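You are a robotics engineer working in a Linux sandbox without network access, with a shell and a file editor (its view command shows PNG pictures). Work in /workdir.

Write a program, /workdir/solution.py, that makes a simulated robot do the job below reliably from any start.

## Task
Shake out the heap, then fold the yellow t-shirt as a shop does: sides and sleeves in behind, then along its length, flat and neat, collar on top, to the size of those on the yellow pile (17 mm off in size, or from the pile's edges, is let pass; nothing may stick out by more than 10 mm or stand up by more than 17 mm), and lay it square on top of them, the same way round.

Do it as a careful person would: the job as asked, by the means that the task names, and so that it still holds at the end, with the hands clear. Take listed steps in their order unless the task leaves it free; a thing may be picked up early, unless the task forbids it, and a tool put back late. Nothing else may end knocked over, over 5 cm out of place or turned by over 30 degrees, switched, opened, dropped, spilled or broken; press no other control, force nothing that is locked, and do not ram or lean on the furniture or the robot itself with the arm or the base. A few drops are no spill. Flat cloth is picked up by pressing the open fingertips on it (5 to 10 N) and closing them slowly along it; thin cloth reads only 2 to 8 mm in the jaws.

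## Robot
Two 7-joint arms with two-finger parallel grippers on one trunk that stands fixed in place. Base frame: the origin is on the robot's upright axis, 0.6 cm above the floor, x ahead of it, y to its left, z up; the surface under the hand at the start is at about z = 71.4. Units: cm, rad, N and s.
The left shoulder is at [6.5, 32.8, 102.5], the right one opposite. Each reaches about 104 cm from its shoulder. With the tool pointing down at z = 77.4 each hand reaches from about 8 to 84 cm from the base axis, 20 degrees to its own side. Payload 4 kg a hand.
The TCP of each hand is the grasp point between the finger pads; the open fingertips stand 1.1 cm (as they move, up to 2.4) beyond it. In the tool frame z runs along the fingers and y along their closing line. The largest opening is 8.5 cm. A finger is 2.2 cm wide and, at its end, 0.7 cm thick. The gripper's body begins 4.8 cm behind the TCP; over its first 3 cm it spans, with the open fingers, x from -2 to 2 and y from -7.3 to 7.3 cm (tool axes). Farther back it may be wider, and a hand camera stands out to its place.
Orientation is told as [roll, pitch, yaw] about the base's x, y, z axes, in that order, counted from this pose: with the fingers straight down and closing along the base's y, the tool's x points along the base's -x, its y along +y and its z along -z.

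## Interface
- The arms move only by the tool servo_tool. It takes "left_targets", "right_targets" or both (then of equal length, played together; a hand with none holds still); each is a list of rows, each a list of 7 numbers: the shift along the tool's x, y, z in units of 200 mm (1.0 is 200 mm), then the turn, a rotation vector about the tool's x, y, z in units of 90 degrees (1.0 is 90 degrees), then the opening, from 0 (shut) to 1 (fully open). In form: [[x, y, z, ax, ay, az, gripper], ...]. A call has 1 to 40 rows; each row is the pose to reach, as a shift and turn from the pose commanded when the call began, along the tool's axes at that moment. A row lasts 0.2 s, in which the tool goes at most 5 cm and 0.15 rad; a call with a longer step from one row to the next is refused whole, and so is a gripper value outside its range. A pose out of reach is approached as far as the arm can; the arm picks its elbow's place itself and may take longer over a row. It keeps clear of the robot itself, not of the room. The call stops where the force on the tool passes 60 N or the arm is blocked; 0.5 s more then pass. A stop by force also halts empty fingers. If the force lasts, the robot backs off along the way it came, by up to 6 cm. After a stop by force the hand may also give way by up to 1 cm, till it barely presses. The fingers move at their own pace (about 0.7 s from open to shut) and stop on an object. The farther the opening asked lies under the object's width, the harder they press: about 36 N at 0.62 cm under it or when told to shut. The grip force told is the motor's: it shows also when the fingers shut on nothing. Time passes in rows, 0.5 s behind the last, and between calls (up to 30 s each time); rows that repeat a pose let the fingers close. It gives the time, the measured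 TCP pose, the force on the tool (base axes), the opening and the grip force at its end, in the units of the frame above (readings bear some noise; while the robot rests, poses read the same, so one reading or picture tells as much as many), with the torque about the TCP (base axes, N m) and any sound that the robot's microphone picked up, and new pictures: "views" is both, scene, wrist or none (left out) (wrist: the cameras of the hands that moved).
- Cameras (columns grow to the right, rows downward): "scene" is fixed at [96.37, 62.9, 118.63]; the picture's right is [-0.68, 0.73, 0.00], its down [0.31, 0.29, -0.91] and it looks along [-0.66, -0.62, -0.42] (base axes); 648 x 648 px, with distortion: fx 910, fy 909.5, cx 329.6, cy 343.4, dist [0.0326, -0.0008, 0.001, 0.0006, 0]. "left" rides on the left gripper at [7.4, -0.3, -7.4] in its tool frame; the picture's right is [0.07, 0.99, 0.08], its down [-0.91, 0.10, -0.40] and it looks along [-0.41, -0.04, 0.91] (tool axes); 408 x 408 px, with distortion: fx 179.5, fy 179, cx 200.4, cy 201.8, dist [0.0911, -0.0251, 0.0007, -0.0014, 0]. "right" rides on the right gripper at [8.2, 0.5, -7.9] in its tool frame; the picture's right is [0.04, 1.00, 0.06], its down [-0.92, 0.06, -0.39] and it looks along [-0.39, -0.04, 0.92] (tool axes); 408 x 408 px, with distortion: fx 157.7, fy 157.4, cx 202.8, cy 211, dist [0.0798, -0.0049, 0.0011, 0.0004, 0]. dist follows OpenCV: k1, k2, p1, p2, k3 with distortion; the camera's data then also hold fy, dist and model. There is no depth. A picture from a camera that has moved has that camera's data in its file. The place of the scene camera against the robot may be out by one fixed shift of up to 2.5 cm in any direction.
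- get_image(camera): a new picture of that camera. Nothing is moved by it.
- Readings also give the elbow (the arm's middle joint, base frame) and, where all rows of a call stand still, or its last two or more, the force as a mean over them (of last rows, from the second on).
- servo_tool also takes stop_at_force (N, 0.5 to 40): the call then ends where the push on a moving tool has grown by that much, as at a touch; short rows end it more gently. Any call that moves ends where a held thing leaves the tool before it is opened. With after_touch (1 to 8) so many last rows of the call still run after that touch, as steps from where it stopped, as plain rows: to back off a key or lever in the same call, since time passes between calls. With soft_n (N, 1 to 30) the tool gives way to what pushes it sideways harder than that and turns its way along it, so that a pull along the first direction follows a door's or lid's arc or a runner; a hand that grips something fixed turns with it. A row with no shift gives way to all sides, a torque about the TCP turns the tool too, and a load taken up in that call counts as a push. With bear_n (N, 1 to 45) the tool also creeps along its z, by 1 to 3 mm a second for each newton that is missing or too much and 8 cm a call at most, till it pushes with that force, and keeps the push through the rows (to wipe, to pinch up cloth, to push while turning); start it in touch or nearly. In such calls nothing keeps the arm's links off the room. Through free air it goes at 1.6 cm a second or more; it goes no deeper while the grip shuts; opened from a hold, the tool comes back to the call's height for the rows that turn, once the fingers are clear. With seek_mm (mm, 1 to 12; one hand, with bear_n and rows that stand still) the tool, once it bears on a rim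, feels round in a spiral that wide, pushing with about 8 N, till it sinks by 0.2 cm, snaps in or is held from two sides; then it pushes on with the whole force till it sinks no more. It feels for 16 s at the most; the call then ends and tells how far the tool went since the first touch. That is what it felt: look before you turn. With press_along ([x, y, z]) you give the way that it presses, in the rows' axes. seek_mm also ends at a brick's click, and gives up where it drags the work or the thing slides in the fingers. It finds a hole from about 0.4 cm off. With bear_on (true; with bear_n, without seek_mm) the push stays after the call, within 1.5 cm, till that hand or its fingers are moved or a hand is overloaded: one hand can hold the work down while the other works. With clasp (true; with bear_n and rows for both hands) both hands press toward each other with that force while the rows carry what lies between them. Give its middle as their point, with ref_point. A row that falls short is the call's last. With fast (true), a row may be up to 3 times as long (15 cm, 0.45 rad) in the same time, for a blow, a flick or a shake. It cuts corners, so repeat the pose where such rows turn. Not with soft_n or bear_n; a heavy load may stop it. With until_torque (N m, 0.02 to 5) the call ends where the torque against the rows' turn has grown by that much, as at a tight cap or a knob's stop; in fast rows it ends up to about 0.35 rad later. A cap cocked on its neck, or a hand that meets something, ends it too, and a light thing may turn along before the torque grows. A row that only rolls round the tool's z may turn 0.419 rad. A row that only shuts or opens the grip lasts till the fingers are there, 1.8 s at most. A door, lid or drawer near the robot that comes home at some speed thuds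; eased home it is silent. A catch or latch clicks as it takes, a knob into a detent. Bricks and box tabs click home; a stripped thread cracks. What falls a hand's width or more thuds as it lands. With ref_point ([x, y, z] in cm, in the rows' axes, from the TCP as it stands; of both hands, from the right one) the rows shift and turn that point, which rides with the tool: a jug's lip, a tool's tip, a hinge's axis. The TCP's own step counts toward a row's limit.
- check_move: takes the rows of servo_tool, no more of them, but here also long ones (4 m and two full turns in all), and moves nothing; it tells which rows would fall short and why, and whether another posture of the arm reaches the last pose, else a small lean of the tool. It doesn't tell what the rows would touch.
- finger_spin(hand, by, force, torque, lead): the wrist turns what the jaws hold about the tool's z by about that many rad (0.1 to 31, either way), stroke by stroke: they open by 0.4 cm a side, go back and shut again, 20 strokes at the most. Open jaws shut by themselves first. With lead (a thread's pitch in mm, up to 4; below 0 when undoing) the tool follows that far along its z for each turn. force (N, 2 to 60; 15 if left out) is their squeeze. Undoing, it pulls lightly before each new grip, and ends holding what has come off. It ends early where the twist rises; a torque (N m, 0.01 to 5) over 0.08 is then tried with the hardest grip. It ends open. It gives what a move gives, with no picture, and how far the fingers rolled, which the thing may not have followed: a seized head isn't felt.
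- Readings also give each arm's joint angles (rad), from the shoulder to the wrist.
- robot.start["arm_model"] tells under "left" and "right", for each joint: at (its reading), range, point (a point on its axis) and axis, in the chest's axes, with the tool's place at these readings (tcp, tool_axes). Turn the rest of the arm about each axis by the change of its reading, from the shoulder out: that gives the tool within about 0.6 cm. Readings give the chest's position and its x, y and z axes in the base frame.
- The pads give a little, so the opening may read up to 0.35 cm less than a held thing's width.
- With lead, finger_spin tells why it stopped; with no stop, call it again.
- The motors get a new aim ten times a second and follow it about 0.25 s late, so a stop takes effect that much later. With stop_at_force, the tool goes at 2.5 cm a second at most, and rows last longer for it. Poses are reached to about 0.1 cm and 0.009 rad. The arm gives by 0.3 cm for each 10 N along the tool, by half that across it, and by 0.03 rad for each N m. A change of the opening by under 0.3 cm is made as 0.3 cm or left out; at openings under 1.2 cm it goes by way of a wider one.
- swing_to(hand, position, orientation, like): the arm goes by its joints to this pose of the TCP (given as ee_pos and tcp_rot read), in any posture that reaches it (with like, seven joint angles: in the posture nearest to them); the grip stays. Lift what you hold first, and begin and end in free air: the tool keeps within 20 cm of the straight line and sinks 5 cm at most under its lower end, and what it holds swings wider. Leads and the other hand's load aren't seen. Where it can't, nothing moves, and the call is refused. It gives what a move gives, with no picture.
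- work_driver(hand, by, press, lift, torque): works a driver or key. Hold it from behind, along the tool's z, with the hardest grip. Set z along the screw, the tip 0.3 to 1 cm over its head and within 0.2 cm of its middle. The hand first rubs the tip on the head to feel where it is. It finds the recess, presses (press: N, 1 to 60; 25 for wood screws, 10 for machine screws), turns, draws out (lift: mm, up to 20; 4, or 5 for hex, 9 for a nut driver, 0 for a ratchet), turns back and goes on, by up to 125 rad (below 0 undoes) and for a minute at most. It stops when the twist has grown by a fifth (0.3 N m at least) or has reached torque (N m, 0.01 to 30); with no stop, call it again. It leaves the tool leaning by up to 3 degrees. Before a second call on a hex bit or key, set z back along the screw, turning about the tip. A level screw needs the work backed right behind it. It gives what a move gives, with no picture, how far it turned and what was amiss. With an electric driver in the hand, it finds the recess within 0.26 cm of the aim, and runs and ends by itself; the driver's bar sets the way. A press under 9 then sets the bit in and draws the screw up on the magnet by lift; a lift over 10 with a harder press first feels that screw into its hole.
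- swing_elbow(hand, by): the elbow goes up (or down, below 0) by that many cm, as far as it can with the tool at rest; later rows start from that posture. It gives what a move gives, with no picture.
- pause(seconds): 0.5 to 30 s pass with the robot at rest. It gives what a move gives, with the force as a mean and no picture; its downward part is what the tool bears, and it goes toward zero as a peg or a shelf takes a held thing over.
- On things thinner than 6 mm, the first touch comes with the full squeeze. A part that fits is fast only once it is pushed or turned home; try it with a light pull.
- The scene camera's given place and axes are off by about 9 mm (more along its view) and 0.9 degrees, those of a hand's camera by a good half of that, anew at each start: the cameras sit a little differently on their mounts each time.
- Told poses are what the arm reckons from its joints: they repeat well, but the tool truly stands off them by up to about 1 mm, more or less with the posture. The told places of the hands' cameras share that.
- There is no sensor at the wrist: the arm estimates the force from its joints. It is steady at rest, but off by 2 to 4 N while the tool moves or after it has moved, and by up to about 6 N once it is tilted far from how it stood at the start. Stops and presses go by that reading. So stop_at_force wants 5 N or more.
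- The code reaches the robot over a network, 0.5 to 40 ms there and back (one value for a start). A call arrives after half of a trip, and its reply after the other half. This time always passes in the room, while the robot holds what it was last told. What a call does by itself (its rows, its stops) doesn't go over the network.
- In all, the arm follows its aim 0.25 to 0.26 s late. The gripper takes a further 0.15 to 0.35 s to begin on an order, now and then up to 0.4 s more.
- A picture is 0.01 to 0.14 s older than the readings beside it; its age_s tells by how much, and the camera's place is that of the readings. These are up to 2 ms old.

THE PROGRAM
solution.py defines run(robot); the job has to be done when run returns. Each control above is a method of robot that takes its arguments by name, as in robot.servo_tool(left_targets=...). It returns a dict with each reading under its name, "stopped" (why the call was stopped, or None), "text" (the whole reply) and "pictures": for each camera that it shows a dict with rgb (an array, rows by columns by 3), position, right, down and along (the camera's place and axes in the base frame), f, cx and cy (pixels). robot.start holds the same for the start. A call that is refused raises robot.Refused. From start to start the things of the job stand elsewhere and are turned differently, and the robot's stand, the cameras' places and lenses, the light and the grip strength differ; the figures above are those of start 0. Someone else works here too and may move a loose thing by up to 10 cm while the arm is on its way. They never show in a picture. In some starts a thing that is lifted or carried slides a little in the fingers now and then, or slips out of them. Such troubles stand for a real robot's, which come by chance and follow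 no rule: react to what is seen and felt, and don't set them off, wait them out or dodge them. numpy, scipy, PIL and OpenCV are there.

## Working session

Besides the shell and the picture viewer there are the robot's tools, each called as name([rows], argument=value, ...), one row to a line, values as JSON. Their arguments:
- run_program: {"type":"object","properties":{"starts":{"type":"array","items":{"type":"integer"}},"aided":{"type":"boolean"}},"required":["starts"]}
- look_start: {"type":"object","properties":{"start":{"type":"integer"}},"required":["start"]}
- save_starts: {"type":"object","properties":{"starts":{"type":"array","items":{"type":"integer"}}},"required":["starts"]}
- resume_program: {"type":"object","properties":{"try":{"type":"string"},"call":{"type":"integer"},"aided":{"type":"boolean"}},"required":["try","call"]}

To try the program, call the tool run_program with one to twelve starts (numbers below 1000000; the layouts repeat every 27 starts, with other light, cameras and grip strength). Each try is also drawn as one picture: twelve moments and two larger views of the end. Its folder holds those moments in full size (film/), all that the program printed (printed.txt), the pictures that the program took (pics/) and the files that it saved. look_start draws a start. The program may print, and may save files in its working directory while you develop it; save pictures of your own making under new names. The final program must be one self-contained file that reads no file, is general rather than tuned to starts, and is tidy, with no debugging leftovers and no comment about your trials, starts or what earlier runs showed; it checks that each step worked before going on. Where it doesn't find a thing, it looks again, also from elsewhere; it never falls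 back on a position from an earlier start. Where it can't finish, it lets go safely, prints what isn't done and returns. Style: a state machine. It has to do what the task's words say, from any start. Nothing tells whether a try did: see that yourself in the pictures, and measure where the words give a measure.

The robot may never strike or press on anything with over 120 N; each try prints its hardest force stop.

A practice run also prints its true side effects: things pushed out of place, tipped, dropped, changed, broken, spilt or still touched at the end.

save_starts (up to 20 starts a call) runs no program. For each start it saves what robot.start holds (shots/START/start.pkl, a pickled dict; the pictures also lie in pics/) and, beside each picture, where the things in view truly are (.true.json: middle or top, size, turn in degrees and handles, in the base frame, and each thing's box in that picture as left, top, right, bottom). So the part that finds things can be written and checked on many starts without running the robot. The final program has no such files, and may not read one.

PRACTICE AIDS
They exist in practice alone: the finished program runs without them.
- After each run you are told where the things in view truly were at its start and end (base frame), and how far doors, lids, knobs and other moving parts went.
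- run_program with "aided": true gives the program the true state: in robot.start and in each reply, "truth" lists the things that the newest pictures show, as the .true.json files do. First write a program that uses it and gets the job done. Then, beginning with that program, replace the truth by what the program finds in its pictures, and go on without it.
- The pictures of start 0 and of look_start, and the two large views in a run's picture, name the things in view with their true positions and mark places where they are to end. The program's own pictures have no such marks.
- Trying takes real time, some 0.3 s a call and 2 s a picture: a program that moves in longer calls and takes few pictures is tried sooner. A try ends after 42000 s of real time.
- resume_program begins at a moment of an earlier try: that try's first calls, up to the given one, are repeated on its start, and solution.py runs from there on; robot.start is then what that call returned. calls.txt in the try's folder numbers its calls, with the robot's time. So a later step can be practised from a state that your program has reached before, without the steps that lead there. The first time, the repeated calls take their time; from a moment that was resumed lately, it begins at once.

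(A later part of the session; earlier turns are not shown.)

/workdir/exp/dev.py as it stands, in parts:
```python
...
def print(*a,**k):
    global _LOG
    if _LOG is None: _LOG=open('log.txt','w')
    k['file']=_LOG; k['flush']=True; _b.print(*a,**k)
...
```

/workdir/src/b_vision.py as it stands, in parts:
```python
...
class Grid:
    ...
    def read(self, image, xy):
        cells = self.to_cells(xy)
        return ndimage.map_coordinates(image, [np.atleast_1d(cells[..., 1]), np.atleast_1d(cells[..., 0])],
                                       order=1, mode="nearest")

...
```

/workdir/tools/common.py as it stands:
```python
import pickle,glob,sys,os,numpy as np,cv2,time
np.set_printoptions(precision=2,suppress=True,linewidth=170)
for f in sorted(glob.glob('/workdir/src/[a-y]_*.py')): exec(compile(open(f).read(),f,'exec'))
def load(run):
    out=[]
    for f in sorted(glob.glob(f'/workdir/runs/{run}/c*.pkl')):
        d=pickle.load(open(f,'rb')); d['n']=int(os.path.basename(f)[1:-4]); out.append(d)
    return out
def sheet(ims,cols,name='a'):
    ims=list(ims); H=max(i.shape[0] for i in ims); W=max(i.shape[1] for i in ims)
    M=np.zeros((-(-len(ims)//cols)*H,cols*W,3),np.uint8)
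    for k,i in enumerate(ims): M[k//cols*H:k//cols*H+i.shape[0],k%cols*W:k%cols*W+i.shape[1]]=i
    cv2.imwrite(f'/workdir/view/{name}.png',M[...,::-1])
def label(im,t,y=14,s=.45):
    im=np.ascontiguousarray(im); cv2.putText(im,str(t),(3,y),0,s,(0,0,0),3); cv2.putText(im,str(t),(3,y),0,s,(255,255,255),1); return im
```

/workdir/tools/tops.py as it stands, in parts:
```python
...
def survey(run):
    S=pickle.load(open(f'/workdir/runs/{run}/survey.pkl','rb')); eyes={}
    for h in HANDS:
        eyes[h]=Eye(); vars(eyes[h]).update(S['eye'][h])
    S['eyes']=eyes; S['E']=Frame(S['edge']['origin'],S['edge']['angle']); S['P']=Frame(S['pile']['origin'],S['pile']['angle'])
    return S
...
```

View /workdir/view/a.png

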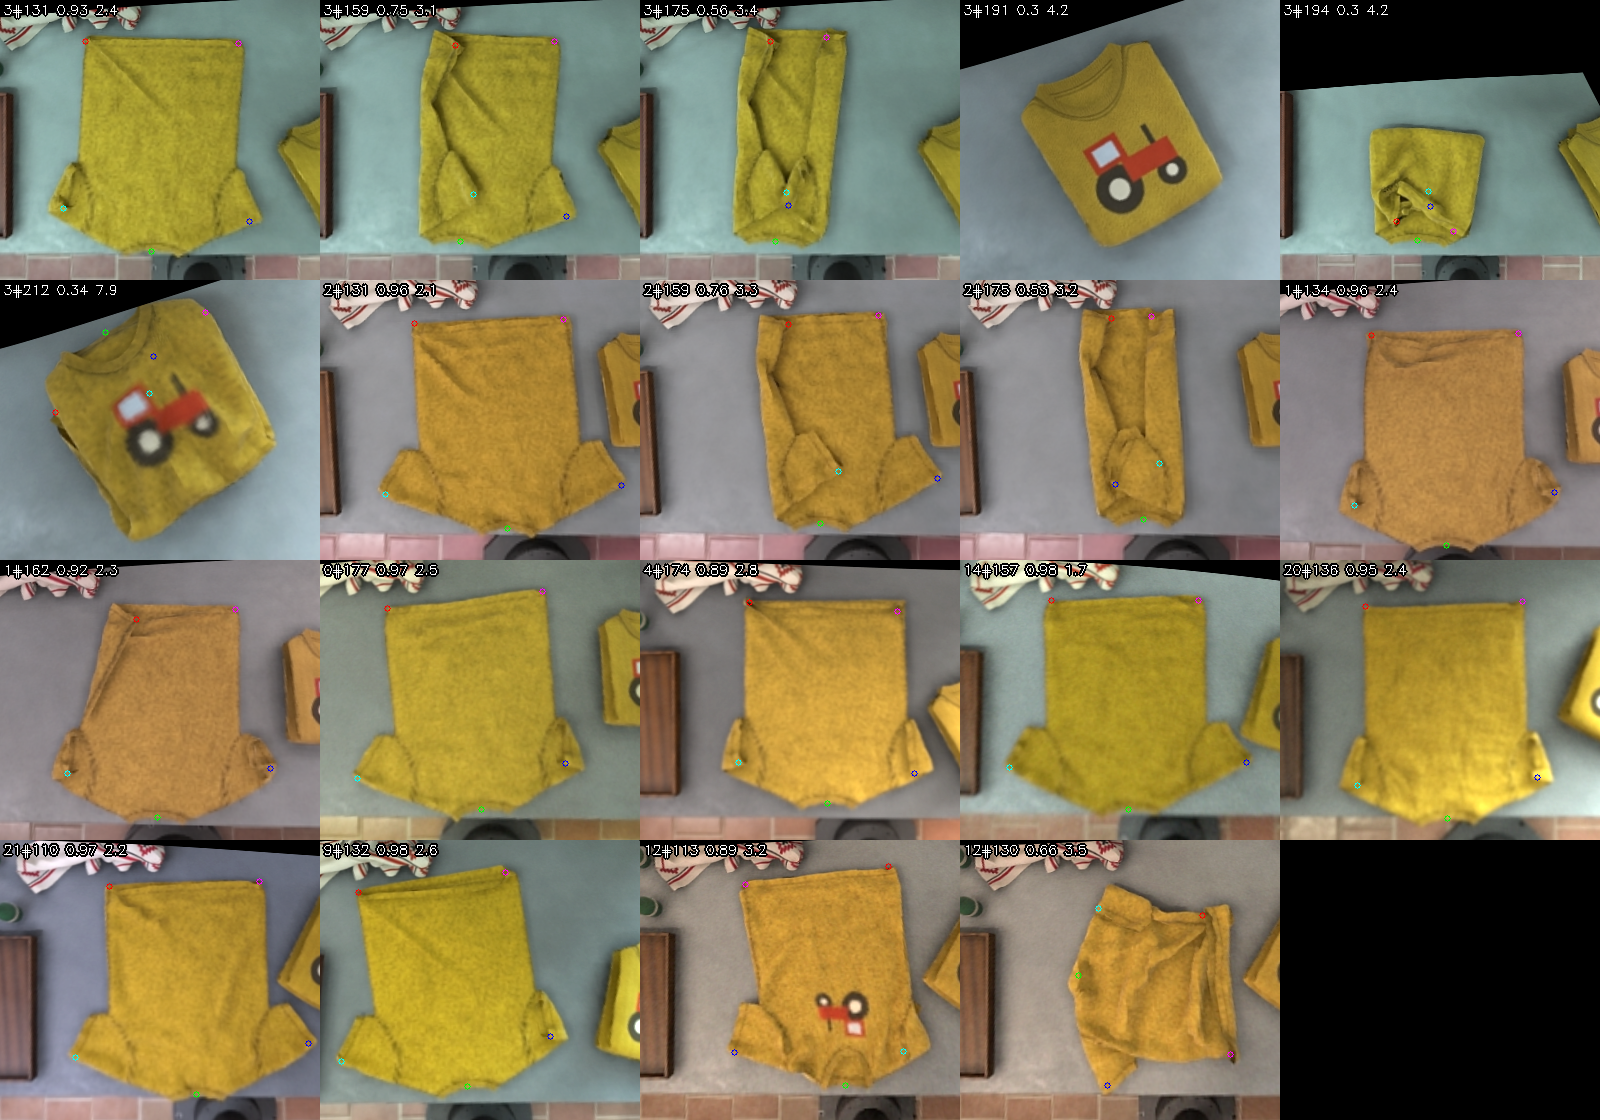

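```bash
cd /workdir && python3 -c "
import cv2,numpy as np
a=[cv2.imread(f'runs/013_start{s}/film.png') for s in (3,26)]; print(a[0].shape)
h=a[0].shape[0]
cv2.imwrite('view/a.png',cv2.resize(np.vstack([x[int(h*.58):] for x in a]),None,fx=.8,fy=.8,interpolation=cv2.INTER_AREA))"
```

```text
(1000, 1280, 3)
```

View /workdir/view/a.png

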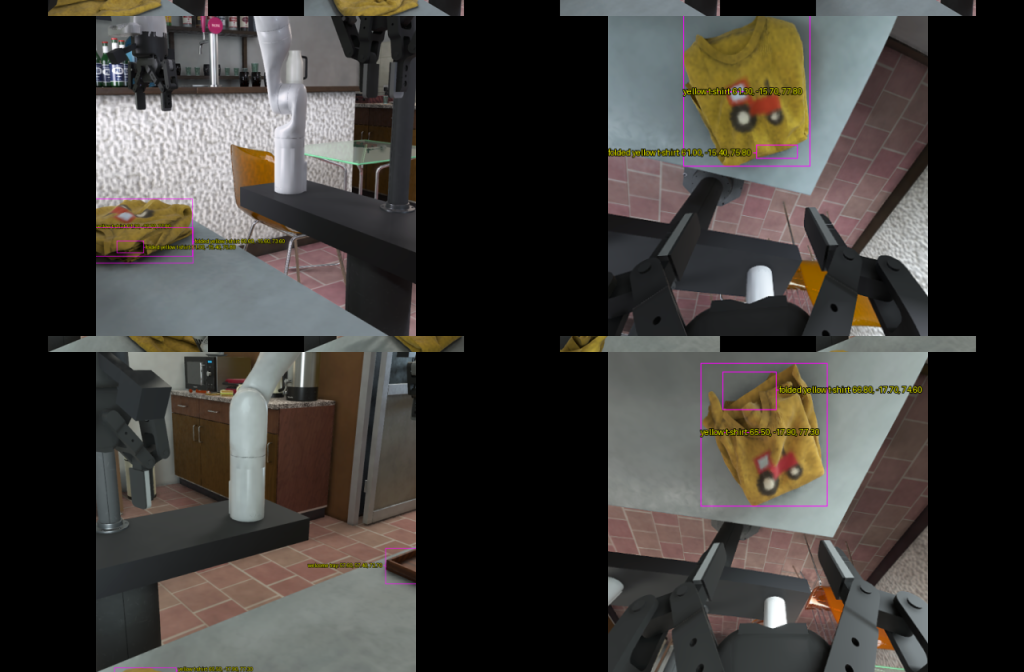

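```bash
cd /workdir && cp runs/007_start8/survey.pkl runs/010_start8/; python3 tools/both.py 010 8:0-14w; head -22 runs/010_start8/log.txt | cut -c1-200; python3 - <<'EOF'
exec(open('/workdir/tools/tops.py').read())
import glob
# heights of single-layer points over the felt table
for run in sorted(glob.glob('runs/013*')):
    run=run[5:]; S=survey(run); z=[]
    for d in load(run):
        for t in d['truth'] or []:
            if t['name']=='yellow t-shirt': z+=[c[2] for c in t['own_corners']]
            if t['name']=='folded yellow t-shirt': top=max(t['foot_top_z'][1],locals().get('top',0) if z and len(z)>8 else 0)
    print(run,'%.2f'%S['z'],'p10 %.2f'%(np.percentile(z,10)-S['z']),'pile top %.2f'%(top-S['z']))
EOF
```

```text
   #1 servo_tool l1 r1 {'fast': True} t=198.6 real=1 | l [61.18, 30.8, 111.34] F[0.2, 0.0, 0.9] o=8.52 | r [47.63, -38.16, 105.59] F[2.2, 0.8, 1.2] o=4.48
   #2 pause  {'seconds': 0.5} t=199.6 real=2 | l [61.18, 30.74, 111.27] F[0.4, -0.8, 0.7] o=8.52 | r [47.66, -38.15, 105.53] F[2.4, 0.5, 1.2] o=4.48
   #3 get_image  {'camera': 'left'} t= real=3
      truth [[81.2, 45.8, 73.4], [83.7, 15.2, 73.3], [55.0, 10.7, 73.7], [51.7, 46.4, 73.1]] neck [44.8, 27.4, 71.5] open 0.88 top 74.1 
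FLAT [86.96 31.07] 183.6159975628187 0.6170212765957447 0.0
   #4 servo_tool l5 r5 {'fast': True} t=201.3 real=5 | l [54.8, 16.42, 89.5] F[-0.3, 0.2, 2.1] o=3.56 | r [47.65, -38.15, 105.55] F[2.0, 0.5, 1.0] o=4.48
   #5 servo_tool l12  t=204.2 real=30 | l [58.86, 7.15, 77.95] F[1.3, -0.9, 1.4] o=3.56
   #6 servo_tool l8 r8 {'fast': True} t=207.1 real=40 | l [76.81, 21.4, 89.41] F[0.1, 1.7, 1.0] o=6.0 | r [47.63, -38.17, 105.54] F[0.5, 0.4, 1.0] o=4.48
   #7 servo_tool l11  t=209.8 real=55 | l [85.82, 20.97, 77.8] F[0.6, 1.9, -1.8] o=6.0
   #8 servo_tool l9 r9 {'fast': True} t=213.0 real=66 | l [53.31, 41.4, 89.52] F[1.2, -0.2, 2.3] o=3.52 | r [47.63, -38.17, 105.55] F[-0.1, 0.4, 1.3] o=4.48
   #9 servo_tool l12  t=216.7 real=85 | l [56.09, 51.15, 77.87] F[1.4, -0.7, 2.0] o=3.52
   #10 servo_tool l8 r8 {'fast': True} t=219.6 real=87 | l [75.7, 39.34, 89.45] F[0.1, 1.0, 0.9] o=6.0 | r [47.62, -38.15, 105.55] F[0.6, -0.2, 1.8] o=4.48
   #11 servo_tool l11  t=222.2 real=109 | l [84.42, 40.84, 77.66] F[-0.2, 1.5, -1.3] o=6.0
   #12 servo_tool l6 r6 {'fast': True} t=224.2 real=122 | l [61.05, 30.78, 111.56] F[-0.1, 1.2, 2.9] o=8.52 | r [47.61, -38.16, 105.55] F[0.4, -1.0, 2.0] o=4.48
   #13 pause  {'seconds': 0.5} t=225.2 real=123 | l [61.07, 30.84, 111.36] F[0.7, 0.3, 0.9] o=8.52 | r [47.62, -38.16, 105.55] F[0.6, -0.9, 1.9] o=4.48
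   #14 get_image  {'camera': 'left'} t= real=124
      truth [[86.1, 44.7, 73.3], [88.5, 15.6, 73.5], [62.0, 7.7, 72.9], [63.1, 54.4, 72.3]] neck [53.3, 31.0, 71.4] open 0.83 top 74.2 
FLAT [95.34 29.55] 177.35061962162249 0.6680851063829787 0.0
WAYS (np.float64(0.7508704217791548), {'left': array([93.25, 14.68, 71.84, -0.57,  0.63, -0.4 ,  3.  ]), 'right': array([62.03,  8.37, 71.07, -0.05,  0.  , -0.  ,  3.  ])})
   #15 servo_tool l6 r6 {'fast': True} t=228.4 real=127 | l [91.81, 15.41, 88.97] F[1.1, 1.7, -2.3] o=3.0 | r [62.04, 8.19, 89.43] F[0.4, 0.1, 0.1] o=2.96
   #16 servo_tool l5 r5  t=230.7 real=146 | l [91.82, 15.44, 74.6] F[-0.8, 1.1, -2.2] o=3.0 | r [62.17, 8.42, 74.99] F[-0.1, 0.9, 9.4] o=3.0
   #17 servo_tool l5 r5 {'bear_n': 7} t=232.2 real=163 | l [92.75, 14.87, 73.57] F[-1.7, 3.4, 2.7] o=3.0 | r [62.16, 8.37, 74.99] F[1.6, 1.4, 7.2] o=3.0
013_start0 71.39 p10 0.11 pile top 4.11
013_start1 71.05 p10 0.15 pile top 4.45
013_start12 72.13 p10 0.07 pile top 4.17
013_start14 71.09 p10 0.11 pile top 5.21
013_start2 72.84 p10 0.06 pile top 4.16
013_start20 72.12 p10 0.08 pile top 4.88
013_start21 71.55 p10 0.15 pile top 5.45
013_start26 71.48 p10 0.12 pile top 4.12
013_start3 72.66 p10 0.04 pile top 4.14
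013_start4 72.66 p10 0.14 pile top 4.14
013_start8 71.15 p10 0.15 pile top 5.65
013_start9 71.62 p10 0.18 pile top 4.18
```

View /workdir/view/a.png

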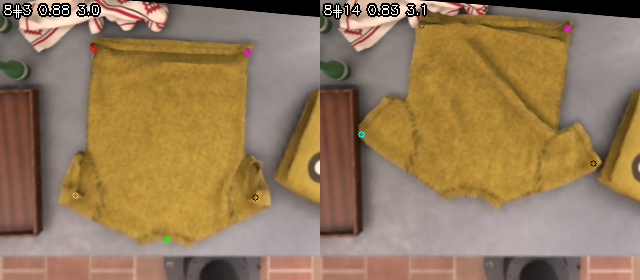

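```bash
cd /workdir && ls && wc -l src/* exp/* tools/* && cat mk.sh && cat src/a_motion.py
```

```text
exp
mk.sh
old
pics
runs
shots
solution.py
src
start0
tools
view
   275 src/a_motion.py
   301 src/b_vision.py
   110 src/c_shirt.py
   154 src/m_bench.py
   195 src/n_hands.py
   341 src/s_states.py
    46 exp/base.py
    56 exp/dev.py
    18 exp/e1.py
    48 exp/e2.py
    36 exp/e3.py
    74 exp/e4.py
    83 exp/e5.py
    16 exp/e6.py
     2 exp/e7.py
     3 exp/f1.py
    24 exp/lib.py
    21 tools/both.py
    15 tools/common.py
    10 tools/harn.py
    21 tools/kin0.py
     0 tools/layouts.json
    18 tools/lint.py
    13 tools/maps.py
   105 tools/mock.py
    14 tools/mont.py
    17 tools/place.py
     4 tools/seq.py
     9 tools/story.py
    15 tools/summ.py
    43 tools/t_ba.py
    10 tools/t_cls.py
    12 tools/t_cls2.py
    20 tools/t_col.py
    22 tools/t_map.py
    36 tools/top.py
    24 tools/tops.py
     6 tools/wr.py
  2217 total
#!/bin/bash
cd /workdir; cat src/[a-y]_*.py exp/dev.py exp/lib.py exp/$1.py > solution.py; python3 tools/lint.py solution.py; date
from collections import namedtuple
from itertools import combinations, permutations, product

import numpy as np
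import cv2
from scipy import ndimage, optimize
from scipy.spatial.transform import Rotation

HANDS = ("left", "right")
FULL_OPENING = 8.5
TIP = 2.4                # shut fingertips beyond the TCP
CAMERA = np.array([8.0, 0.0, -7.8])      # roughly where a hand carries its camera
JOINT_MARGINS = np.array([0.1] * 6 + [0.35])
X, Y, Z, YAW, LEAN_X, LEAN_Y, GAP = range(7)


class Trouble(Exception):
    """A step could not be done."""


def unit(v):
    v = np.asarray(v, float)
    return v / max(np.linalg.norm(v), 1e-9)


def heading(angle):
    return np.array([np.cos(angle), np.sin(angle)])


def angle_of(v):
    return float(np.arctan2(v[1], v[0]))


def across(v):
    """The plane vector v turned a quarter turn to the left."""
    return np.array([-v[1], v[0]])


def wrap(angle):
    return (angle + np.pi) % (2 * np.pi) - np.pi


def rectangle(length, width):
    return np.array([[1, 1], [1, -1], [-1, -1], [-1, 1]]) * [length / 2, width / 2]


def other(hand):
    return "right" if hand == "left" else "left"


def pose(xy, z, yaw, lean=(0.0, 0.0), gap=0.0):
    """Place of the shut fingertips, bearing of the camera's side, lean of the fingers, opening."""
    return np.array([xy[0], xy[1], z, yaw, lean[0], lean[1], gap], float)


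def changed(p, dz=0.0, gap=None, shift=(0.0, 0.0)):
    q = p.copy()
    q[:3] += (shift[0], shift[1], dz)
    if gap is not None:
        q[GAP] = gap
    return q


def lean_matrix(lean):
    return cv2.Rodrigues(np.array([lean[1], -lean[0], 0.0]))[0]


def tool_frame(p):
    """TCP and tool axes (columns) of a pose."""
    c, s = heading(p[YAW])
    axes = lean_matrix(p[LEAN_X:GAP]) @ np.array([[c, s, 0], [s, -c, 0], [0, 0, -1]])
    return p[:3] - TIP * axes[:, 2], axes


def fingertips(p):
    """The outer corners of both fingertips, which draw back as they open."""
    drawn_back = 5.69 - np.sqrt(5.715 ** 2 - (p[GAP] / 2 - 0.55) ** 2)
    return p[:3] + np.c_[rectangle(2.2, p[GAP] + 1.4), [-drawn_back] * 4] @ tool_frame(p)[1].T


def set_down(p, z):
    """The pose moved up or down till its lowest fingertip is at the level z."""
    return changed(p, z - fingertips(p)[:, 2].min())


class Arm:
    """What one arm reaches with its elbow up."""

    def __init__(self, model, chest):
        points = np.array(model["point"]) + chest
        self.shoulder = np.array([points[0, 0], points[0, 1], points[1, 2]])
        self.upper = np.linalg.norm(points[3] - points[1])
        self.fore = np.linalg.norm(points[5] - points[3])
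        self.hand = np.linalg.norm(np.array(model["tcp"]) + chest - points[5])
        self.sense = np.sign(model["axis"][0][2])
        self.limits = np.array(model["range"])[:, 1]

    def bearing(self, xy):
        return angle_of(np.asarray(xy[:2]) - self.shoulder[:2])

    def joints(self, p):
        """Joint angles for a pose, or None where the wrist is too far or too near."""
        tcp, axes = tool_frame(p)
        wrist = tcp - self.hand * axes[:, 2] - self.shoulder
        a, b, d = self.upper, self.fore, np.linalg.norm(wrist)
        if not 27.0 < d < a + b - 1.2:
            return None
        swing = angle_of(wrist)
        elbow = np.pi - np.arccos((a * a + b * b - d * d) / (2 * a * b))
        lift = np.arccos(wrist[2] / d) - np.arccos((a * a + d * d - b * b) / (2 * a * d))
        (cs, ss), (cp, sp) = heading(swing), heading(lift + elbow)
        forearm = np.array([[cs * cp, -ss, cs * sp], [ss * cp, cs, ss * sp], [-sp, 0, cp]])
        m = forearm.T @ axes * [-1, -1, 1]
        roll, bend = np.arctan2(m[1, 2], m[0, 2]), np.arccos(np.clip(m[2, 2], -1, 1))
        spin = np.arctan2(m[2, 1], -m[2, 0])
        if abs(roll) > 2.0:
            roll, bend, spin = wrap(roll + np.pi), -bend, spin + np.pi
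        spin = swing - p[YAW] + wrap(spin - swing + p[YAW])
        return np.array([self.sense * swing, lift, 0.0, elbow, -self.sense * roll, bend, -self.sense * spin])

    def reaches(self, p, joints=7):
        q = self.joints(p)
        return q is not None and bool(np.all((np.abs(q) < self.limits - JOINT_MARGINS)[:joints]))

    def leaning(self, p, most=1.3):
        """The pose with the least further lean away from the shoulder that is in reach, or None."""
        out = heading(self.bearing(p))
        for extra in np.arange(0.0, most + 1e-6, 0.05):
            q = p.copy()
            q[LEAN_X:GAP] += extra * out
            if self.reaches(q, joints=6):
                return q
        return None

    def watching(self, target, distance, turn=0.0, aside=(0.0, 0.0)):
        """A pose whose camera has the target at that distance, clear of the fingers; or None."""
        bearing = self.bearing(target)
        offset = CAMERA + [aside[0] * distance, aside[1] * distance, distance - TIP]
        for lean in np.arange(0.0, 1.3, 0.05):
            p = pose((0, 0), 0, bearing + turn, lean * heading(bearing), FULL_OPENING)
            p[:3] = target - tool_frame(p)[1] @ offset
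            if self.reaches(p):
                return p
        return None

    def balls(self, p):
        """Middles and radii of balls that cover the hand and the arm."""
        tcp, axes = tool_frame(p)
        finger, knuckle = 0.6 + p[GAP] / 2, 3.6 + p[GAP] / 4
        local = np.array([[0, finger, 0, 1.8], [0, -finger, 0, 1.8], [0, knuckle, -6, 2.4], [0, -knuckle, -6, 2.4],
                          [*CAMERA, 3.0], [6, 0, -16, 4.5], [-4, 0, -10, 3.5]]
                         + [[0, 0, z, 5.0] for z in (-11, -16, -21, -26, -31)])
        wrist = tcp - self.hand * axes[:, 2]
        span = np.linalg.norm(wrist - self.shoulder)
        along = (wrist - self.shoulder) / span
        foot = (self.upper ** 2 - self.fore ** 2 + span ** 2) / (2 * span)
        rise = np.sqrt(max(self.upper ** 2 - foot ** 2, 0))
        elbow = self.shoulder + foot * along + rise * unit(np.array([0, 0, 1]) - along[2] * along)
        shares = np.linspace(0.2, 1, 5)
        limbs = [end + np.outer(shares, elbow - end) for end in (wrist, self.shoulder)]
        return (np.vstack([tcp + local[:, :3] @ axes.T, *limbs]),
                np.r_[local[:, 3], np.tile(5 + 0.17 * rise * shares, 2)])


def room_between(first, second):
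    """The least distance between two sets of balls."""
    (a, ra), (b, rb) = first, second
    return float((np.linalg.norm(a[:, None] - b, axis=2) - ra[:, None] - rb).min())


class Motion:
    """Plays paths of poses on the two hands."""

    def __init__(self, robot):
        self.robot = robot
        self.reading = robot.start
        chest = np.array(robot.start["chest position"])
        self.arm = {h: Arm(robot.start["arm_model"][h], chest) for h in HANDS}
        self.at = {}
        for h in HANDS:
            self.at[h] = self.measured(h)

    def measured(self, hand):
        axes = self.axes(hand)
        tip = np.array(self.reading[hand + "_ee_pos"]) + TIP * axes[:, 2]
        lean = unit(axes[:2, 2]) * np.arccos(np.clip(-axes[2, 2], -1, 1))
        bearing = self.arm[hand].bearing(tip)
        yaw = bearing + wrap(angle_of(lean_matrix(lean).T @ axes[:, 0]) - bearing)
        return pose(tip, tip[2], yaw, lean, min(self.opening(hand), FULL_OPENING))

    def axes(self, hand):
        return Rotation.from_euler("xyz", self.reading[hand + "_tcp_rot"]).as_matrix() * [-1, 1, -1]

    def opening(self, hand):
        return float(self.reading[hand + "_opening"])

    def force(self, hand):
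        return np.array(self.reading[hand + "_contact_force"])

    def note(self, reply):
        """Keeps a reply; tells whether the hands stand where they were sent."""
        self.reading = reply
        arrived = True
        for h in HANDS:
            real = self.measured(h)
            off = np.linalg.norm(real[:3] - self.at[h][:3]) > 0.9
            off = off or np.abs(tool_frame(real)[1] - tool_frame(self.at[h])[1]).max() > 0.05
            if off:
                self.at[h] = changed(real, gap=self.at[h][GAP])
                arrived = False
        return arrived and not reply["stopped"]

    def clearance(self, poses):
        """The least distance between the two arms at these poses."""
        return room_between(*(self.arm[h].balls(poses.get(h, self.at[h])) for h in HANDS))

    def rows(self, hand, poses):
        origin, frame = tool_frame(self.at[hand])
        rows = []
        for p in poses:
            tcp, axes = tool_frame(p)
            turn = Rotation.from_matrix(frame.T @ axes).as_rotvec() / (np.pi / 2)
            row = [*(frame.T @ (tcp - origin) / 20.0), *turn, np.clip(p[GAP] / FULL_OPENING, 0, 1)]
            rows.append([float(v) for v in row])
        return rows

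    def play(self, paths, **options):
        """One row for each pose of the paths; tells whether all were done."""
        count = len(next(iter(paths.values())))
        for first in range(0, count, 40):
            part = {h: path[first:first + 40] for h, path in paths.items()}
            reply = self.robot.servo_tool(**{h + "_targets": self.rows(h, part[h]) for h in part}, **options)
            for h in part:
                self.at[h] = part[h][-1].copy()
            done = self.note(reply)
            if reply["stopped"] or "bear_n" in options or "out of reach" in reply["text"]:
                for h in part:
                    self.at[h] = changed(self.measured(h), gap=part[h][-1][GAP])
            if not done:
                return False
        return True

    def between(self, stations, step=4.6, turn=0.14):
        """Paths through the stations (each a dict of poses by hand) in rows of at most that step and turn."""
        hands = [h for h in HANDS if any(h in s for s in stations)]
        last = {h: self.at[h] for h in hands}
        paths = {h: [] for h in hands}
        for station in stations:
            goal = {h: station.get(h, last[h]) for h in hands}
            count = 1
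            for h in hands:
                d = goal[h] - last[h]
                spin = abs(d[YAW]) + np.linalg.norm(d[LEAN_X:GAP])
                way = np.linalg.norm(d[:3]) + TIP * np.linalg.norm(d[LEAN_X:GAP])
                count = max(count, int(np.ceil(max(way / station.get("step", step), spin / turn) - 1e-6)))
            for h in hands:
                paths[h] += [last[h] + (goal[h] - last[h]) * k / count for k in range(1, count + 1)]
            last = goal
        return paths

    def go(self, *stations, step=4.6, **options):
        if step > 5.0:
            return self.play(self.between(stations, step, 0.03 * step), fast=True, **options)
        return self.play(self.between(stations, step), **options)

    def swing(self, hand, p):
        """Goes to a pose by the joints, into the posture with the elbow up."""
        tcp, axes = tool_frame(p)
        angles = Rotation.from_matrix(axes * [-1, 1, -1]).as_euler("xyz")
        self.reading = self.robot.swing_to(hand=hand, position=tcp.tolist(), orientation=angles.tolist(),
                                           like=self.arm[hand].joints(p).tolist())
        self.at[hand] = changed(self.measured(hand), gap=self.at[hand][GAP])

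    def rest(self, seconds=0.5):
        self.note(self.robot.pause(seconds=seconds))
```

```bash
cd /workdir && cat src/s_states.py
```

```text
# ---------------------------------------------------------------- the job

FOLDED_LENGTH, FOLDED_WIDTH = 22.2, 18.5
MOST_LOOKS = 24


def blend(a, b, share, turn):
    """The frame that share of the way from a to b, which differ by that turn."""
    return Frame(a.origin + share * (b.origin - a.origin), a.angle + share * turn)


def arc(xy, crease, land):
    """The course that folds a held point over a crease (a frame on it that points the way of the fold)."""
    radius = -crease.into(xy)[0]
    return [Stop(xy + crease.ahead * radius * (t + (1 - np.cos(np.pi * t)) / 2),
                 np.sin(np.pi * t) * (V['rise'] * radius + 0.3) + land * t, over=t) for t in np.arange(1, 7) / 6]


class Folding(Hands):
    """The state machine. Each state is a method that gives the next state, or None at the end."""

    def __init__(self, robot):
        super().__init__(robot)
        self.place = None         # where the shirt is to lie flat, front down
        self.blot = None          # the cloth as last seen
        self.shirt = None         # the shirt's own frame as last seen
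        self.laid = []            # where the hands last laid it down
        self.sides = []           # the sides that are still to be folded in
        self.shaken = False
        self.face_up = True
        self.looks = 0

    def work(self, state=None):
        state = state or self.survey
        while state:
            mark(self, state)  #DEV
            try:
                state = state()
            except (Trouble, self.robot.Refused) as trouble:
                print(f"{state.__name__}: {trouble}")
                if state in (self.survey, self.sort_out):
                    return False
                state = self.recover
        return True

    # -- seeing the cloth

    def look(self, xy=None, span=54.0, height=0.3, hand=None, park=True):
        """Finds the cloth in a picture that takes in so much of the table round a place."""
        xy = self.place.out((21, 0)) if xy is None else xy
        pile = np.c_[np.tile(self.pile.out(rectangle(24, 20)), (2, 1)), [self.z] * 4 + [self.pile_z] * 4]
        near = self.nearer_hand(xy)
        for h, wider in ((hand, 0), (hand, 8)) if hand else ((near, 0), (other(near), 0), (near, 10)):
            turn = np.clip(wrap(self.table.edge.angle - self.arm[h].bearing(xy)), -0.6, 0.6)
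            view = self.overlook(h, xy, span + wider, turn, park)
            self.blot = view and find_cloth(view, self.centre, self.z + height, pile)
            if self.blot:
                if park: snap(self)  #DEV
                return self.blot
        raise Trouble("the shirt wasn't seen")

    def is_face_up(self, flat):
        """Whether the front of the shirt's lower part faces up; as believed where that can't be seen."""
        ink = self.blot.grid.area(self.blot.inked)
        if ink < 0.6:
            return self.face_up and not flat
        return ink > 30 and np.linalg.norm(self.shirt.into(self.blot.grid.middle(self.blot.inked)) - PRINT_MIDDLE) < 6

    # -- states

    def survey(self):
        self.look_round()
        self.calibrate_cameras()
        heap = self.map_table()
        self.touch_table(heap)
        self.place = self.choose_place()
        save_survey(self, heap)  #DEV
        return self.sort_out

    def choose_place(self):
        """The best place for the flat shirt: collar at the near edge, clear of things, hem in reach."""
        edge = self.table.edge

        def cost(place):
            rim = self.table.off_things(place.out(RIM))
            reach = max(np.linalg.norm(place.out((2, -8 * SIDE[h])) - self.arm[h].shoulder[:2]) for h in HANDS)
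            ledge = edge.into(place.out([[41.6, 9.3], [41.6, -9.3]]))[:, 0].min()
            return (2 * max(0, 3 - rim[RIM[:, 0] > 20].min()) + max(0, 4 - rim[RIM[:, 0] < 20].min())
                    + 0.05 * max(0, reach - 88) ** 2 + 1.5 * max(0, 2 - ledge) ** 2
                    + 20 * wrap(place.angle + np.pi - edge.angle) ** 2)

        middle = edge.into(self.centre)[1]
        return min((Frame(edge.out((v, middle + u)), edge.angle + np.pi + turn) for v, u, turn
                    in product(np.arange(41, 47, 0.5), np.arange(-12, 12.1, 0.5), np.arange(-0.2, 0.21, 0.1))), key=cost)

    def sort_out(self):
        """Looks how the shirt lies, and picks what brings it nearer to lying flat on its front."""
        self.looks += 1
        if self.looks > V['looks']:
            raise Trouble("the shirt wouldn't come to lie neatly")
        blot = self.look()
        agreement, self.shirt = blot.hem()
        print('SEEN area %.0f hem %.2f ink %.1f' % (blot.area, agreement, blot.grid.area(blot.inked)))  #DEV
        if self.shaken and agreement > 0.72:
            body = blot.fit(BODY_RIM, self.shirt)
            flat = blot.agreement(BODY_RIM, body) > 0.78
            self.face_up = self.is_face_up(flat)
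            rolled = body.into(self.shirt.origin)[0]
            print('   flat %.2f up %s rolled %.1f off' % (blot.agreement(BODY_RIM, body), self.face_up, rolled), self.place.into(body.origin), np.degrees(wrap(body.angle - self.place.angle)))  #DEV
            if flat and not self.face_up and rolled < V['rolled'] and abs(wrap(body.angle - self.place.angle)) < 0.3 \
                    and np.linalg.norm(body.origin - self.place.origin) < 6:
                self.shirt, self.sides = body, [1, -1]
                return self.fold_side
            return self.lift_by_hem
        return self.lift_by_tips if self.shaken and blot.area > 600 else self.shake_out

    def shake_out(self):
        """Shakes the shirt from one hand, then from its lowest end, and takes the end that is lowest then."""
        blot = self.blot
        tip = blot.outline[np.argmax(np.linalg.norm(blot.outline - blot.middle, axis=1)
                                     + 3 * np.minimum(self.table.grid.read(self.table.room, blot.outline), 6))]
        hand = self.nearer_hand(tip)
        self.take_end(hand, tip, park=True)
        self.trail(hand)
        self.let_go(hand)
        self.go({hand: self.parked(hand, self.centre), other(hand): self.raised(other(hand), self.at[other(hand)], self.z + 20)}, step=9)
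        self.trail(other(hand))
        self.shaken = True
        return self.spread

    def take_end(self, hand, tip, park=False):
        grip = self.grip_at(tip, self.blot.inward(tip), 3.0, strict=0.3)
        for _, p, _ in self.pinches(hand, grip):
            if park or self.clearance({hand: p}) > 2:
                return self.pinch({hand: p}, park)
        raise Trouble("the shirt's end can't be reached")

    def trail(self, hand):
        """Shakes the held shirt, trails it over the table, and takes its last end with the other hand."""
        line = Frame(self.place.out((22, 0)), self.table.edge.angle + SIDE[hand] * np.pi / 2)
        self.carry({hand: self.raised(hand, self.at[hand], self.z + 22)},
                   {hand: self.carrying(hand, line.out((-12, 0)), 58)}, step=9)
        self.shake(hand)
        self.carry({hand: self.carrying(hand, line.out((-14, 0)), 50)},
                   {hand: self.carrying(hand, line.out((23, 0)), 17)}, step=6)
        outline = self.look(line.out((-8, 0)), 40, 0.6, other(hand), park=False).outline
        away = outline - self.at[hand][:2]
        self.take_end(other(hand), outline[np.argmax(np.linalg.norm(away, axis=1) * (away @ line.ahead < 0))])

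    def lift_by_tips(self):
        """Takes two far corners, other than the pair that it was laid down by."""
        tips = self.blot.tips(2.15)
        fresh = [all(np.linalg.norm(tip - xy) > 9 for xy in self.laid) for tip in tips]
        pairs = [(np.linalg.norm(tips[a] - tips[b]), a, b) for a, b in combinations(range(len(tips)), 2)
                 if fresh[a] or fresh[b]]
        for distance, *pair in sorted(pairs, reverse=True)[:3]:
            ends = sorted((tips[k] for k in pair), key=lambda tip: -tip @ self.table.edge.left)
            grips = [self.grip_at(tip, self.blot.inward(tip), 2.6, strict=0.5) for tip in ends]
            turn = wrap(angle_of(self.table.edge.left) - angle_of(ends[0] - ends[1]))
            paths = distance > 34 and self.plan(grips, [[Stop(g.xy, 20, turn, 0)] for g in grips],
                                                self.table.edge.ahead, HANDS)
            if paths:
                self.pinch({h: path[0] for h, path in paths.items()})
                return self.spread
        return self.shake_out

    def spread(self):
        """Stretches and shakes the shirt between both hands, and draws it over the near edge onto the table."""
        span = (self.at["left"] - self.at["right"])[:3]
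        start = Frame((self.at["left"] + self.at["right"]) / 2, angle_of(span) - np.pi / 2)
        edge = self.table.edge
        lane = Frame(edge.out((0, edge.into(self.place.out((22, 0)))[1])), edge.angle)
        turn, width = wrap(edge.angle - start.angle), np.linalg.norm(span) - 3
        yaws = {h: self.at[h][YAW] for h in HANDS}

        def station(ahead, height, share=1.0, narrower=0.0):
            frame = blend(start, Frame(lane.out((ahead, 0)), 0), share, turn)
            return self.carrying_pair(frame, width - narrower, height, {h: yaws[h] + share * turn for h in HANDS})

        self.carry(*[station(6, 20 + 28 * share, share) for share in np.linspace(0, 1, 4)], step=8)
        self.shake(*HANDS)
        while width < 52 and (self.force("right") - self.force("left"))[:2] @ edge.left < 8:
            width += 2
            self.carry(station(6, 48))
        width -= 2
        print('WIDTH', width)  #DEV
        self.carry(station(6, 48))
        self.shake(*HANDS)
        narrower = next((n for n in range(12) if self.table.off_things(
            lane.out([[33, s * (width - n) / 2] for s in (1, -1)])).min() > 3), 12)
        self.carry(station(-6, 44), station(-3, 12), station(26, 10), station(33, 4, narrower=narrower))
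        self.laid, self.face_up = [self.at[h][:2] for h in HANDS], True
        self.let_go(*HANDS)
        return self.sort_out

    def hem_plan(self, hem, corners, goal, over, by_edge):
        """Paths that take the shirt by its hem's corners and lay it in the goal, turned over or not."""
        grips = [self.grip_at(*corner, V['bite'], strict=V['strict']) for corner in corners]
        way = -1 if over else 1
        turn = wrap(angle_of(way * goal.ahead) - hem.angle)
        if abs(turn) > 2.3:
            return None
        inset = V['bite'] / np.sqrt(2)
        back = self.table.edge.into(goal.origin)[0]
        laying = ([(back - 6, 48), (back + 5, 44), (back + 3, 12), (back / 2, 9)] if by_edge else [(26, 48), (26, 36), (15, 18)])
        laying = [(*s, 0.5) for s in laying] + [(inset + 5, 5, 0.2 + 0.6 * over), (inset, V['land'], over)]
        frames = [Frame(goal.out((x, 0)), hem.angle + turn) for x, _, _ in laying]
        start = Frame(hem.out((9, 0)), hem.angle)
        courses = []
        for side in (1, -1):
            held = (0, side * (HEM[1] - inset + V['taut']))
            courses.append([Stop(blend(start, frames[0], share, turn).out(held), height, share * turn)
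                            for share, height in ((0, 16), (0.25, 32), (0.6, 44))]
                           + [Stop(frame.out(held), height, turn, part)
                              for frame, (_, height, part) in zip(frames, laying)])
        return self.plan(grips, courses, hem.ahead)

    def lift_by_hem(self):
        """Lays the shirt on its front in its place; or sideways first, where the hands have to change corners."""
        corners = [self.blot.corner(self.shirt, HEM * m) for m in (1, MIRROR)]
        goal = self.place
        paths = self.hem_plan(self.shirt, corners, goal, self.face_up, True)
        sign = SIDE[self.nearer_hand(self.centre)]
        for turn in sign * np.array([-1.5, -1.7, -1.9, 1.5, 1.3, 1.7, -1.3]):
            if not paths:
                goal = Frame(self.place.out((24, 0)) - 15 * heading(self.place.angle + turn), self.place.angle + turn)
                later = [(goal.out(HEM * m), unit(goal.out((1, -1) * m) - goal.origin)) for m in (np.ones(2), MIRROR)]
                paths = (self.hem_plan(goal, later, self.place, False, True)
                         and self.hem_plan(self.shirt, corners, goal, self.face_up, False))
                print('SIDEWAYS', turn, bool(paths))  #DEV
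        if not paths:
            return self.lift_by_tips
        self.pinch({h: path[0] for h, path in paths.items()})
        self.follow(paths, 1, 5, step=8)
        if V['shake']: self.shake(*HANDS)
        self.follow(paths, 5)
        self.laid, self.face_up = [self.at[h][:2] for h in HANDS], False
        self.wipe_off({h: unit(np.sign(goal.into(self.at[h][:2])[1]) * goal.left - goal.ahead) for h in HANDS}, V['wipe'])
        return self.sort_out

    def fold(self, grips, crease, land, together=True):
        """Folds the gripped cloth over a crease, with a hand for each grip; tells whether the arms can."""
        paths = self.plan(grips, [arc(g.xy, crease, land) for g in grips], crease.ahead)
        if paths:
            self.pinch({h: path[0] for h, path in paths.items()})
            self.follow(paths, 1, 4, step=3.0)
            self.follow(paths, 4, step=3.0)
            self.wipe_off({h: 2 * (g.inward @ crease.ahead) * crease.ahead - g.inward for h, g in zip(paths, grips)}, V['wipe'])
        return bool(paths)

    def fold_side(self):
        """Folds one side with its sleeve onto the shirt's back."""
        side = self.sides.pop()
        shirt, blot, flip = self.shirt, self.blot, np.array([1, side])
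        crease = Frame(shirt.out((0, side * (FOLDED_WIDTH / 2 + 0.6))), angle_of(-side * shirt.left))
        cuff = blot.farthest(side * shirt.left, shirt.out(SLEEVE * flip), 7)
        grips = [self.grip_at(*blot.corner(shirt, HEM * flip), V['bite'], strict=V['strict']),
                 self.grip_at(cuff, blot.inward(cuff), V['bite'] + 0.3, strict=0.5)]
        if not (V['both'] and self.fold(grips, crease, V['land'] + 0.3) or all(self.fold([g], crease, V['land'] + 0.3) for g in grips)):
            raise Trouble("a side is out of reach")
        blot = self.look(height=0.6)
        rim = RIM[np.all([s * RIM[:, 1] < 7 for s in (1, -1) if s not in self.sides], 0) & (np.abs(RIM[:, 1]) < 16)]
        if self.sides:
            self.shirt = blot.fit(rim, shirt)
        print('SIDE moved', shirt.into(self.shirt.origin), np.degrees(self.shirt.angle - shirt.angle), blot.agreement(rim, self.shirt), profile(blot, self.shirt, (2, 10, 20, 30, 38)))  #DEV
        return self.fold_side if self.sides else self.fold_length

    def fold_length(self):
        """Folds the hem onto the shoulders."""
        strip, length, width = self.blot.box(self.shirt.angle)
        print('STRIP', length, width)  #DEV
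        if abs(width - FOLDED_WIDTH) > 5 or length < 38:
            raise Trouble("the sides don't lie neatly")
        crease = Frame(strip.out((length / 2 - FOLDED_LENGTH - 0.8, 0)), strip.angle)
        grips = [self.grip_at(*self.blot.corner(strip, (-length / 2, s * width / 2)), V['bite2'], V['strict'], 0.3) for s in (1, -1)]
        if not self.fold(grips, crease, V['land'] + 0.9):
            raise Trouble("the hem is out of reach")
        self.shirt = strip
        return self.stack

    def find_pile(self):
        for hand, distance in ((self.nearer_hand(self.pile.origin), 34), ("left", 50), ("right", 50)):
            view = self.watch(hand, self.pile.origin, self.pile_z, distance)
            for spots in find_prints(view, self.pile.origin, 70, self.pile_z) if view else []:
                seen = Frame.matching(PRINT_SPOTS, spots)
                if np.abs(self.pile.out(PRINT_SPOTS) - spots).max() > 0.6:
                    self.pile = seen
                return
        raise Trouble("the pile wasn't seen")

    def stack(self):
        """Takes the folded shirt by the corners of one end, and lays it over onto the pile."""
        self.find_pile()
        blot = self.look(self.shirt.out((10, 0)), 40, 1.2)
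        packet, length, width = blot.box(self.shirt.angle + np.pi)
        print('PACKET', length, width, profile(blot, packet, (-8, -4, 0, 4, 8)))  #DEV
        if abs(width - FOLDED_WIDTH) > 5 or abs(length - FOLDED_LENGTH) > 5:
            raise Trouble("the fold isn't neat")
        way = V['end']
        grips = [self.grip_at(*blot.corner(packet, (-way * (length / 2 - 1), s * width / 2)), V['bite4'], 1.0, V['thick']) for s in (1, -1)]
        turn, top = wrap(self.pile.angle - packet.angle), self.pile_z - self.z
        courses = []
        for grip in grips:
            x, y = packet.into(grip.xy)
            courses.append([Stop(packet.out((x + way * ahead, y)), height, 0, over)
                            for ahead, height, over in ((3, 7, 0.2), (10, 16, 0.4), (17, 25, 0.5))]
                           + [Stop(self.pile.out((way * ahead, y)), top + height, turn, over)
                              for ahead, height, over in ((-15, 22, 0.5), (-15, 16.5, 0.5), (-3, 12, 0.65),
                                                          (4, 6, 0.85), (-way * x, V['land'] + 0.9, 1.0))])
        paths = self.plan(grips, courses, way * packet.ahead)
        if not paths:
            raise Trouble("the pile is out of reach")
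        self.pinch({h: path[0] for h, path in paths.items()})
        self.follow(paths, 1, 4, step=3.0)
        self.follow(paths, 4, 7, step=3.5)
        self.follow(paths, 7, step=2.0)
        self.wipe_off({h: unit(way * self.pile.ahead + s * self.pile.left) for h, s in zip(paths, (1, -1))}, V['wipe4'])
        return self.check

    def check(self):
        view = self.watch(self.nearer_hand(self.pile.origin), self.pile.origin, self.pile_z, 34)
        snap(self)  #DEV
        blot = find_cloth(view, self.pile.origin, self.pile_z + 1.0, None)
        top, length, width = blot.box(self.pile.angle)
        print('RESULT', self.pile.into(top.origin), np.degrees(top.angle - self.pile.angle), length, width)  #DEV
        return None

    def recover(self):
        """Brings what the hands still hold over the middle of the table, and lets it go there."""
        if V['stop']: return None  #DEV
        hands = [h for h in HANDS if self.holds(h)]
        if hands:
            self.go({h: self.raised(h, self.at[h], max(self.at[h][Z], self.z + 25)) for h in HANDS})
            hand = hands[0]
            self.let_go(other(hand))
            self.travel({other(hand): self.parked(other(hand), self.centre)})
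            self.go({hand: self.carrying(hand, self.centre, 55)}, {hand: self.carrying(hand, self.centre, 10)}, step=7)
        self.let_go(*HANDS)
        return self.sort_out
```

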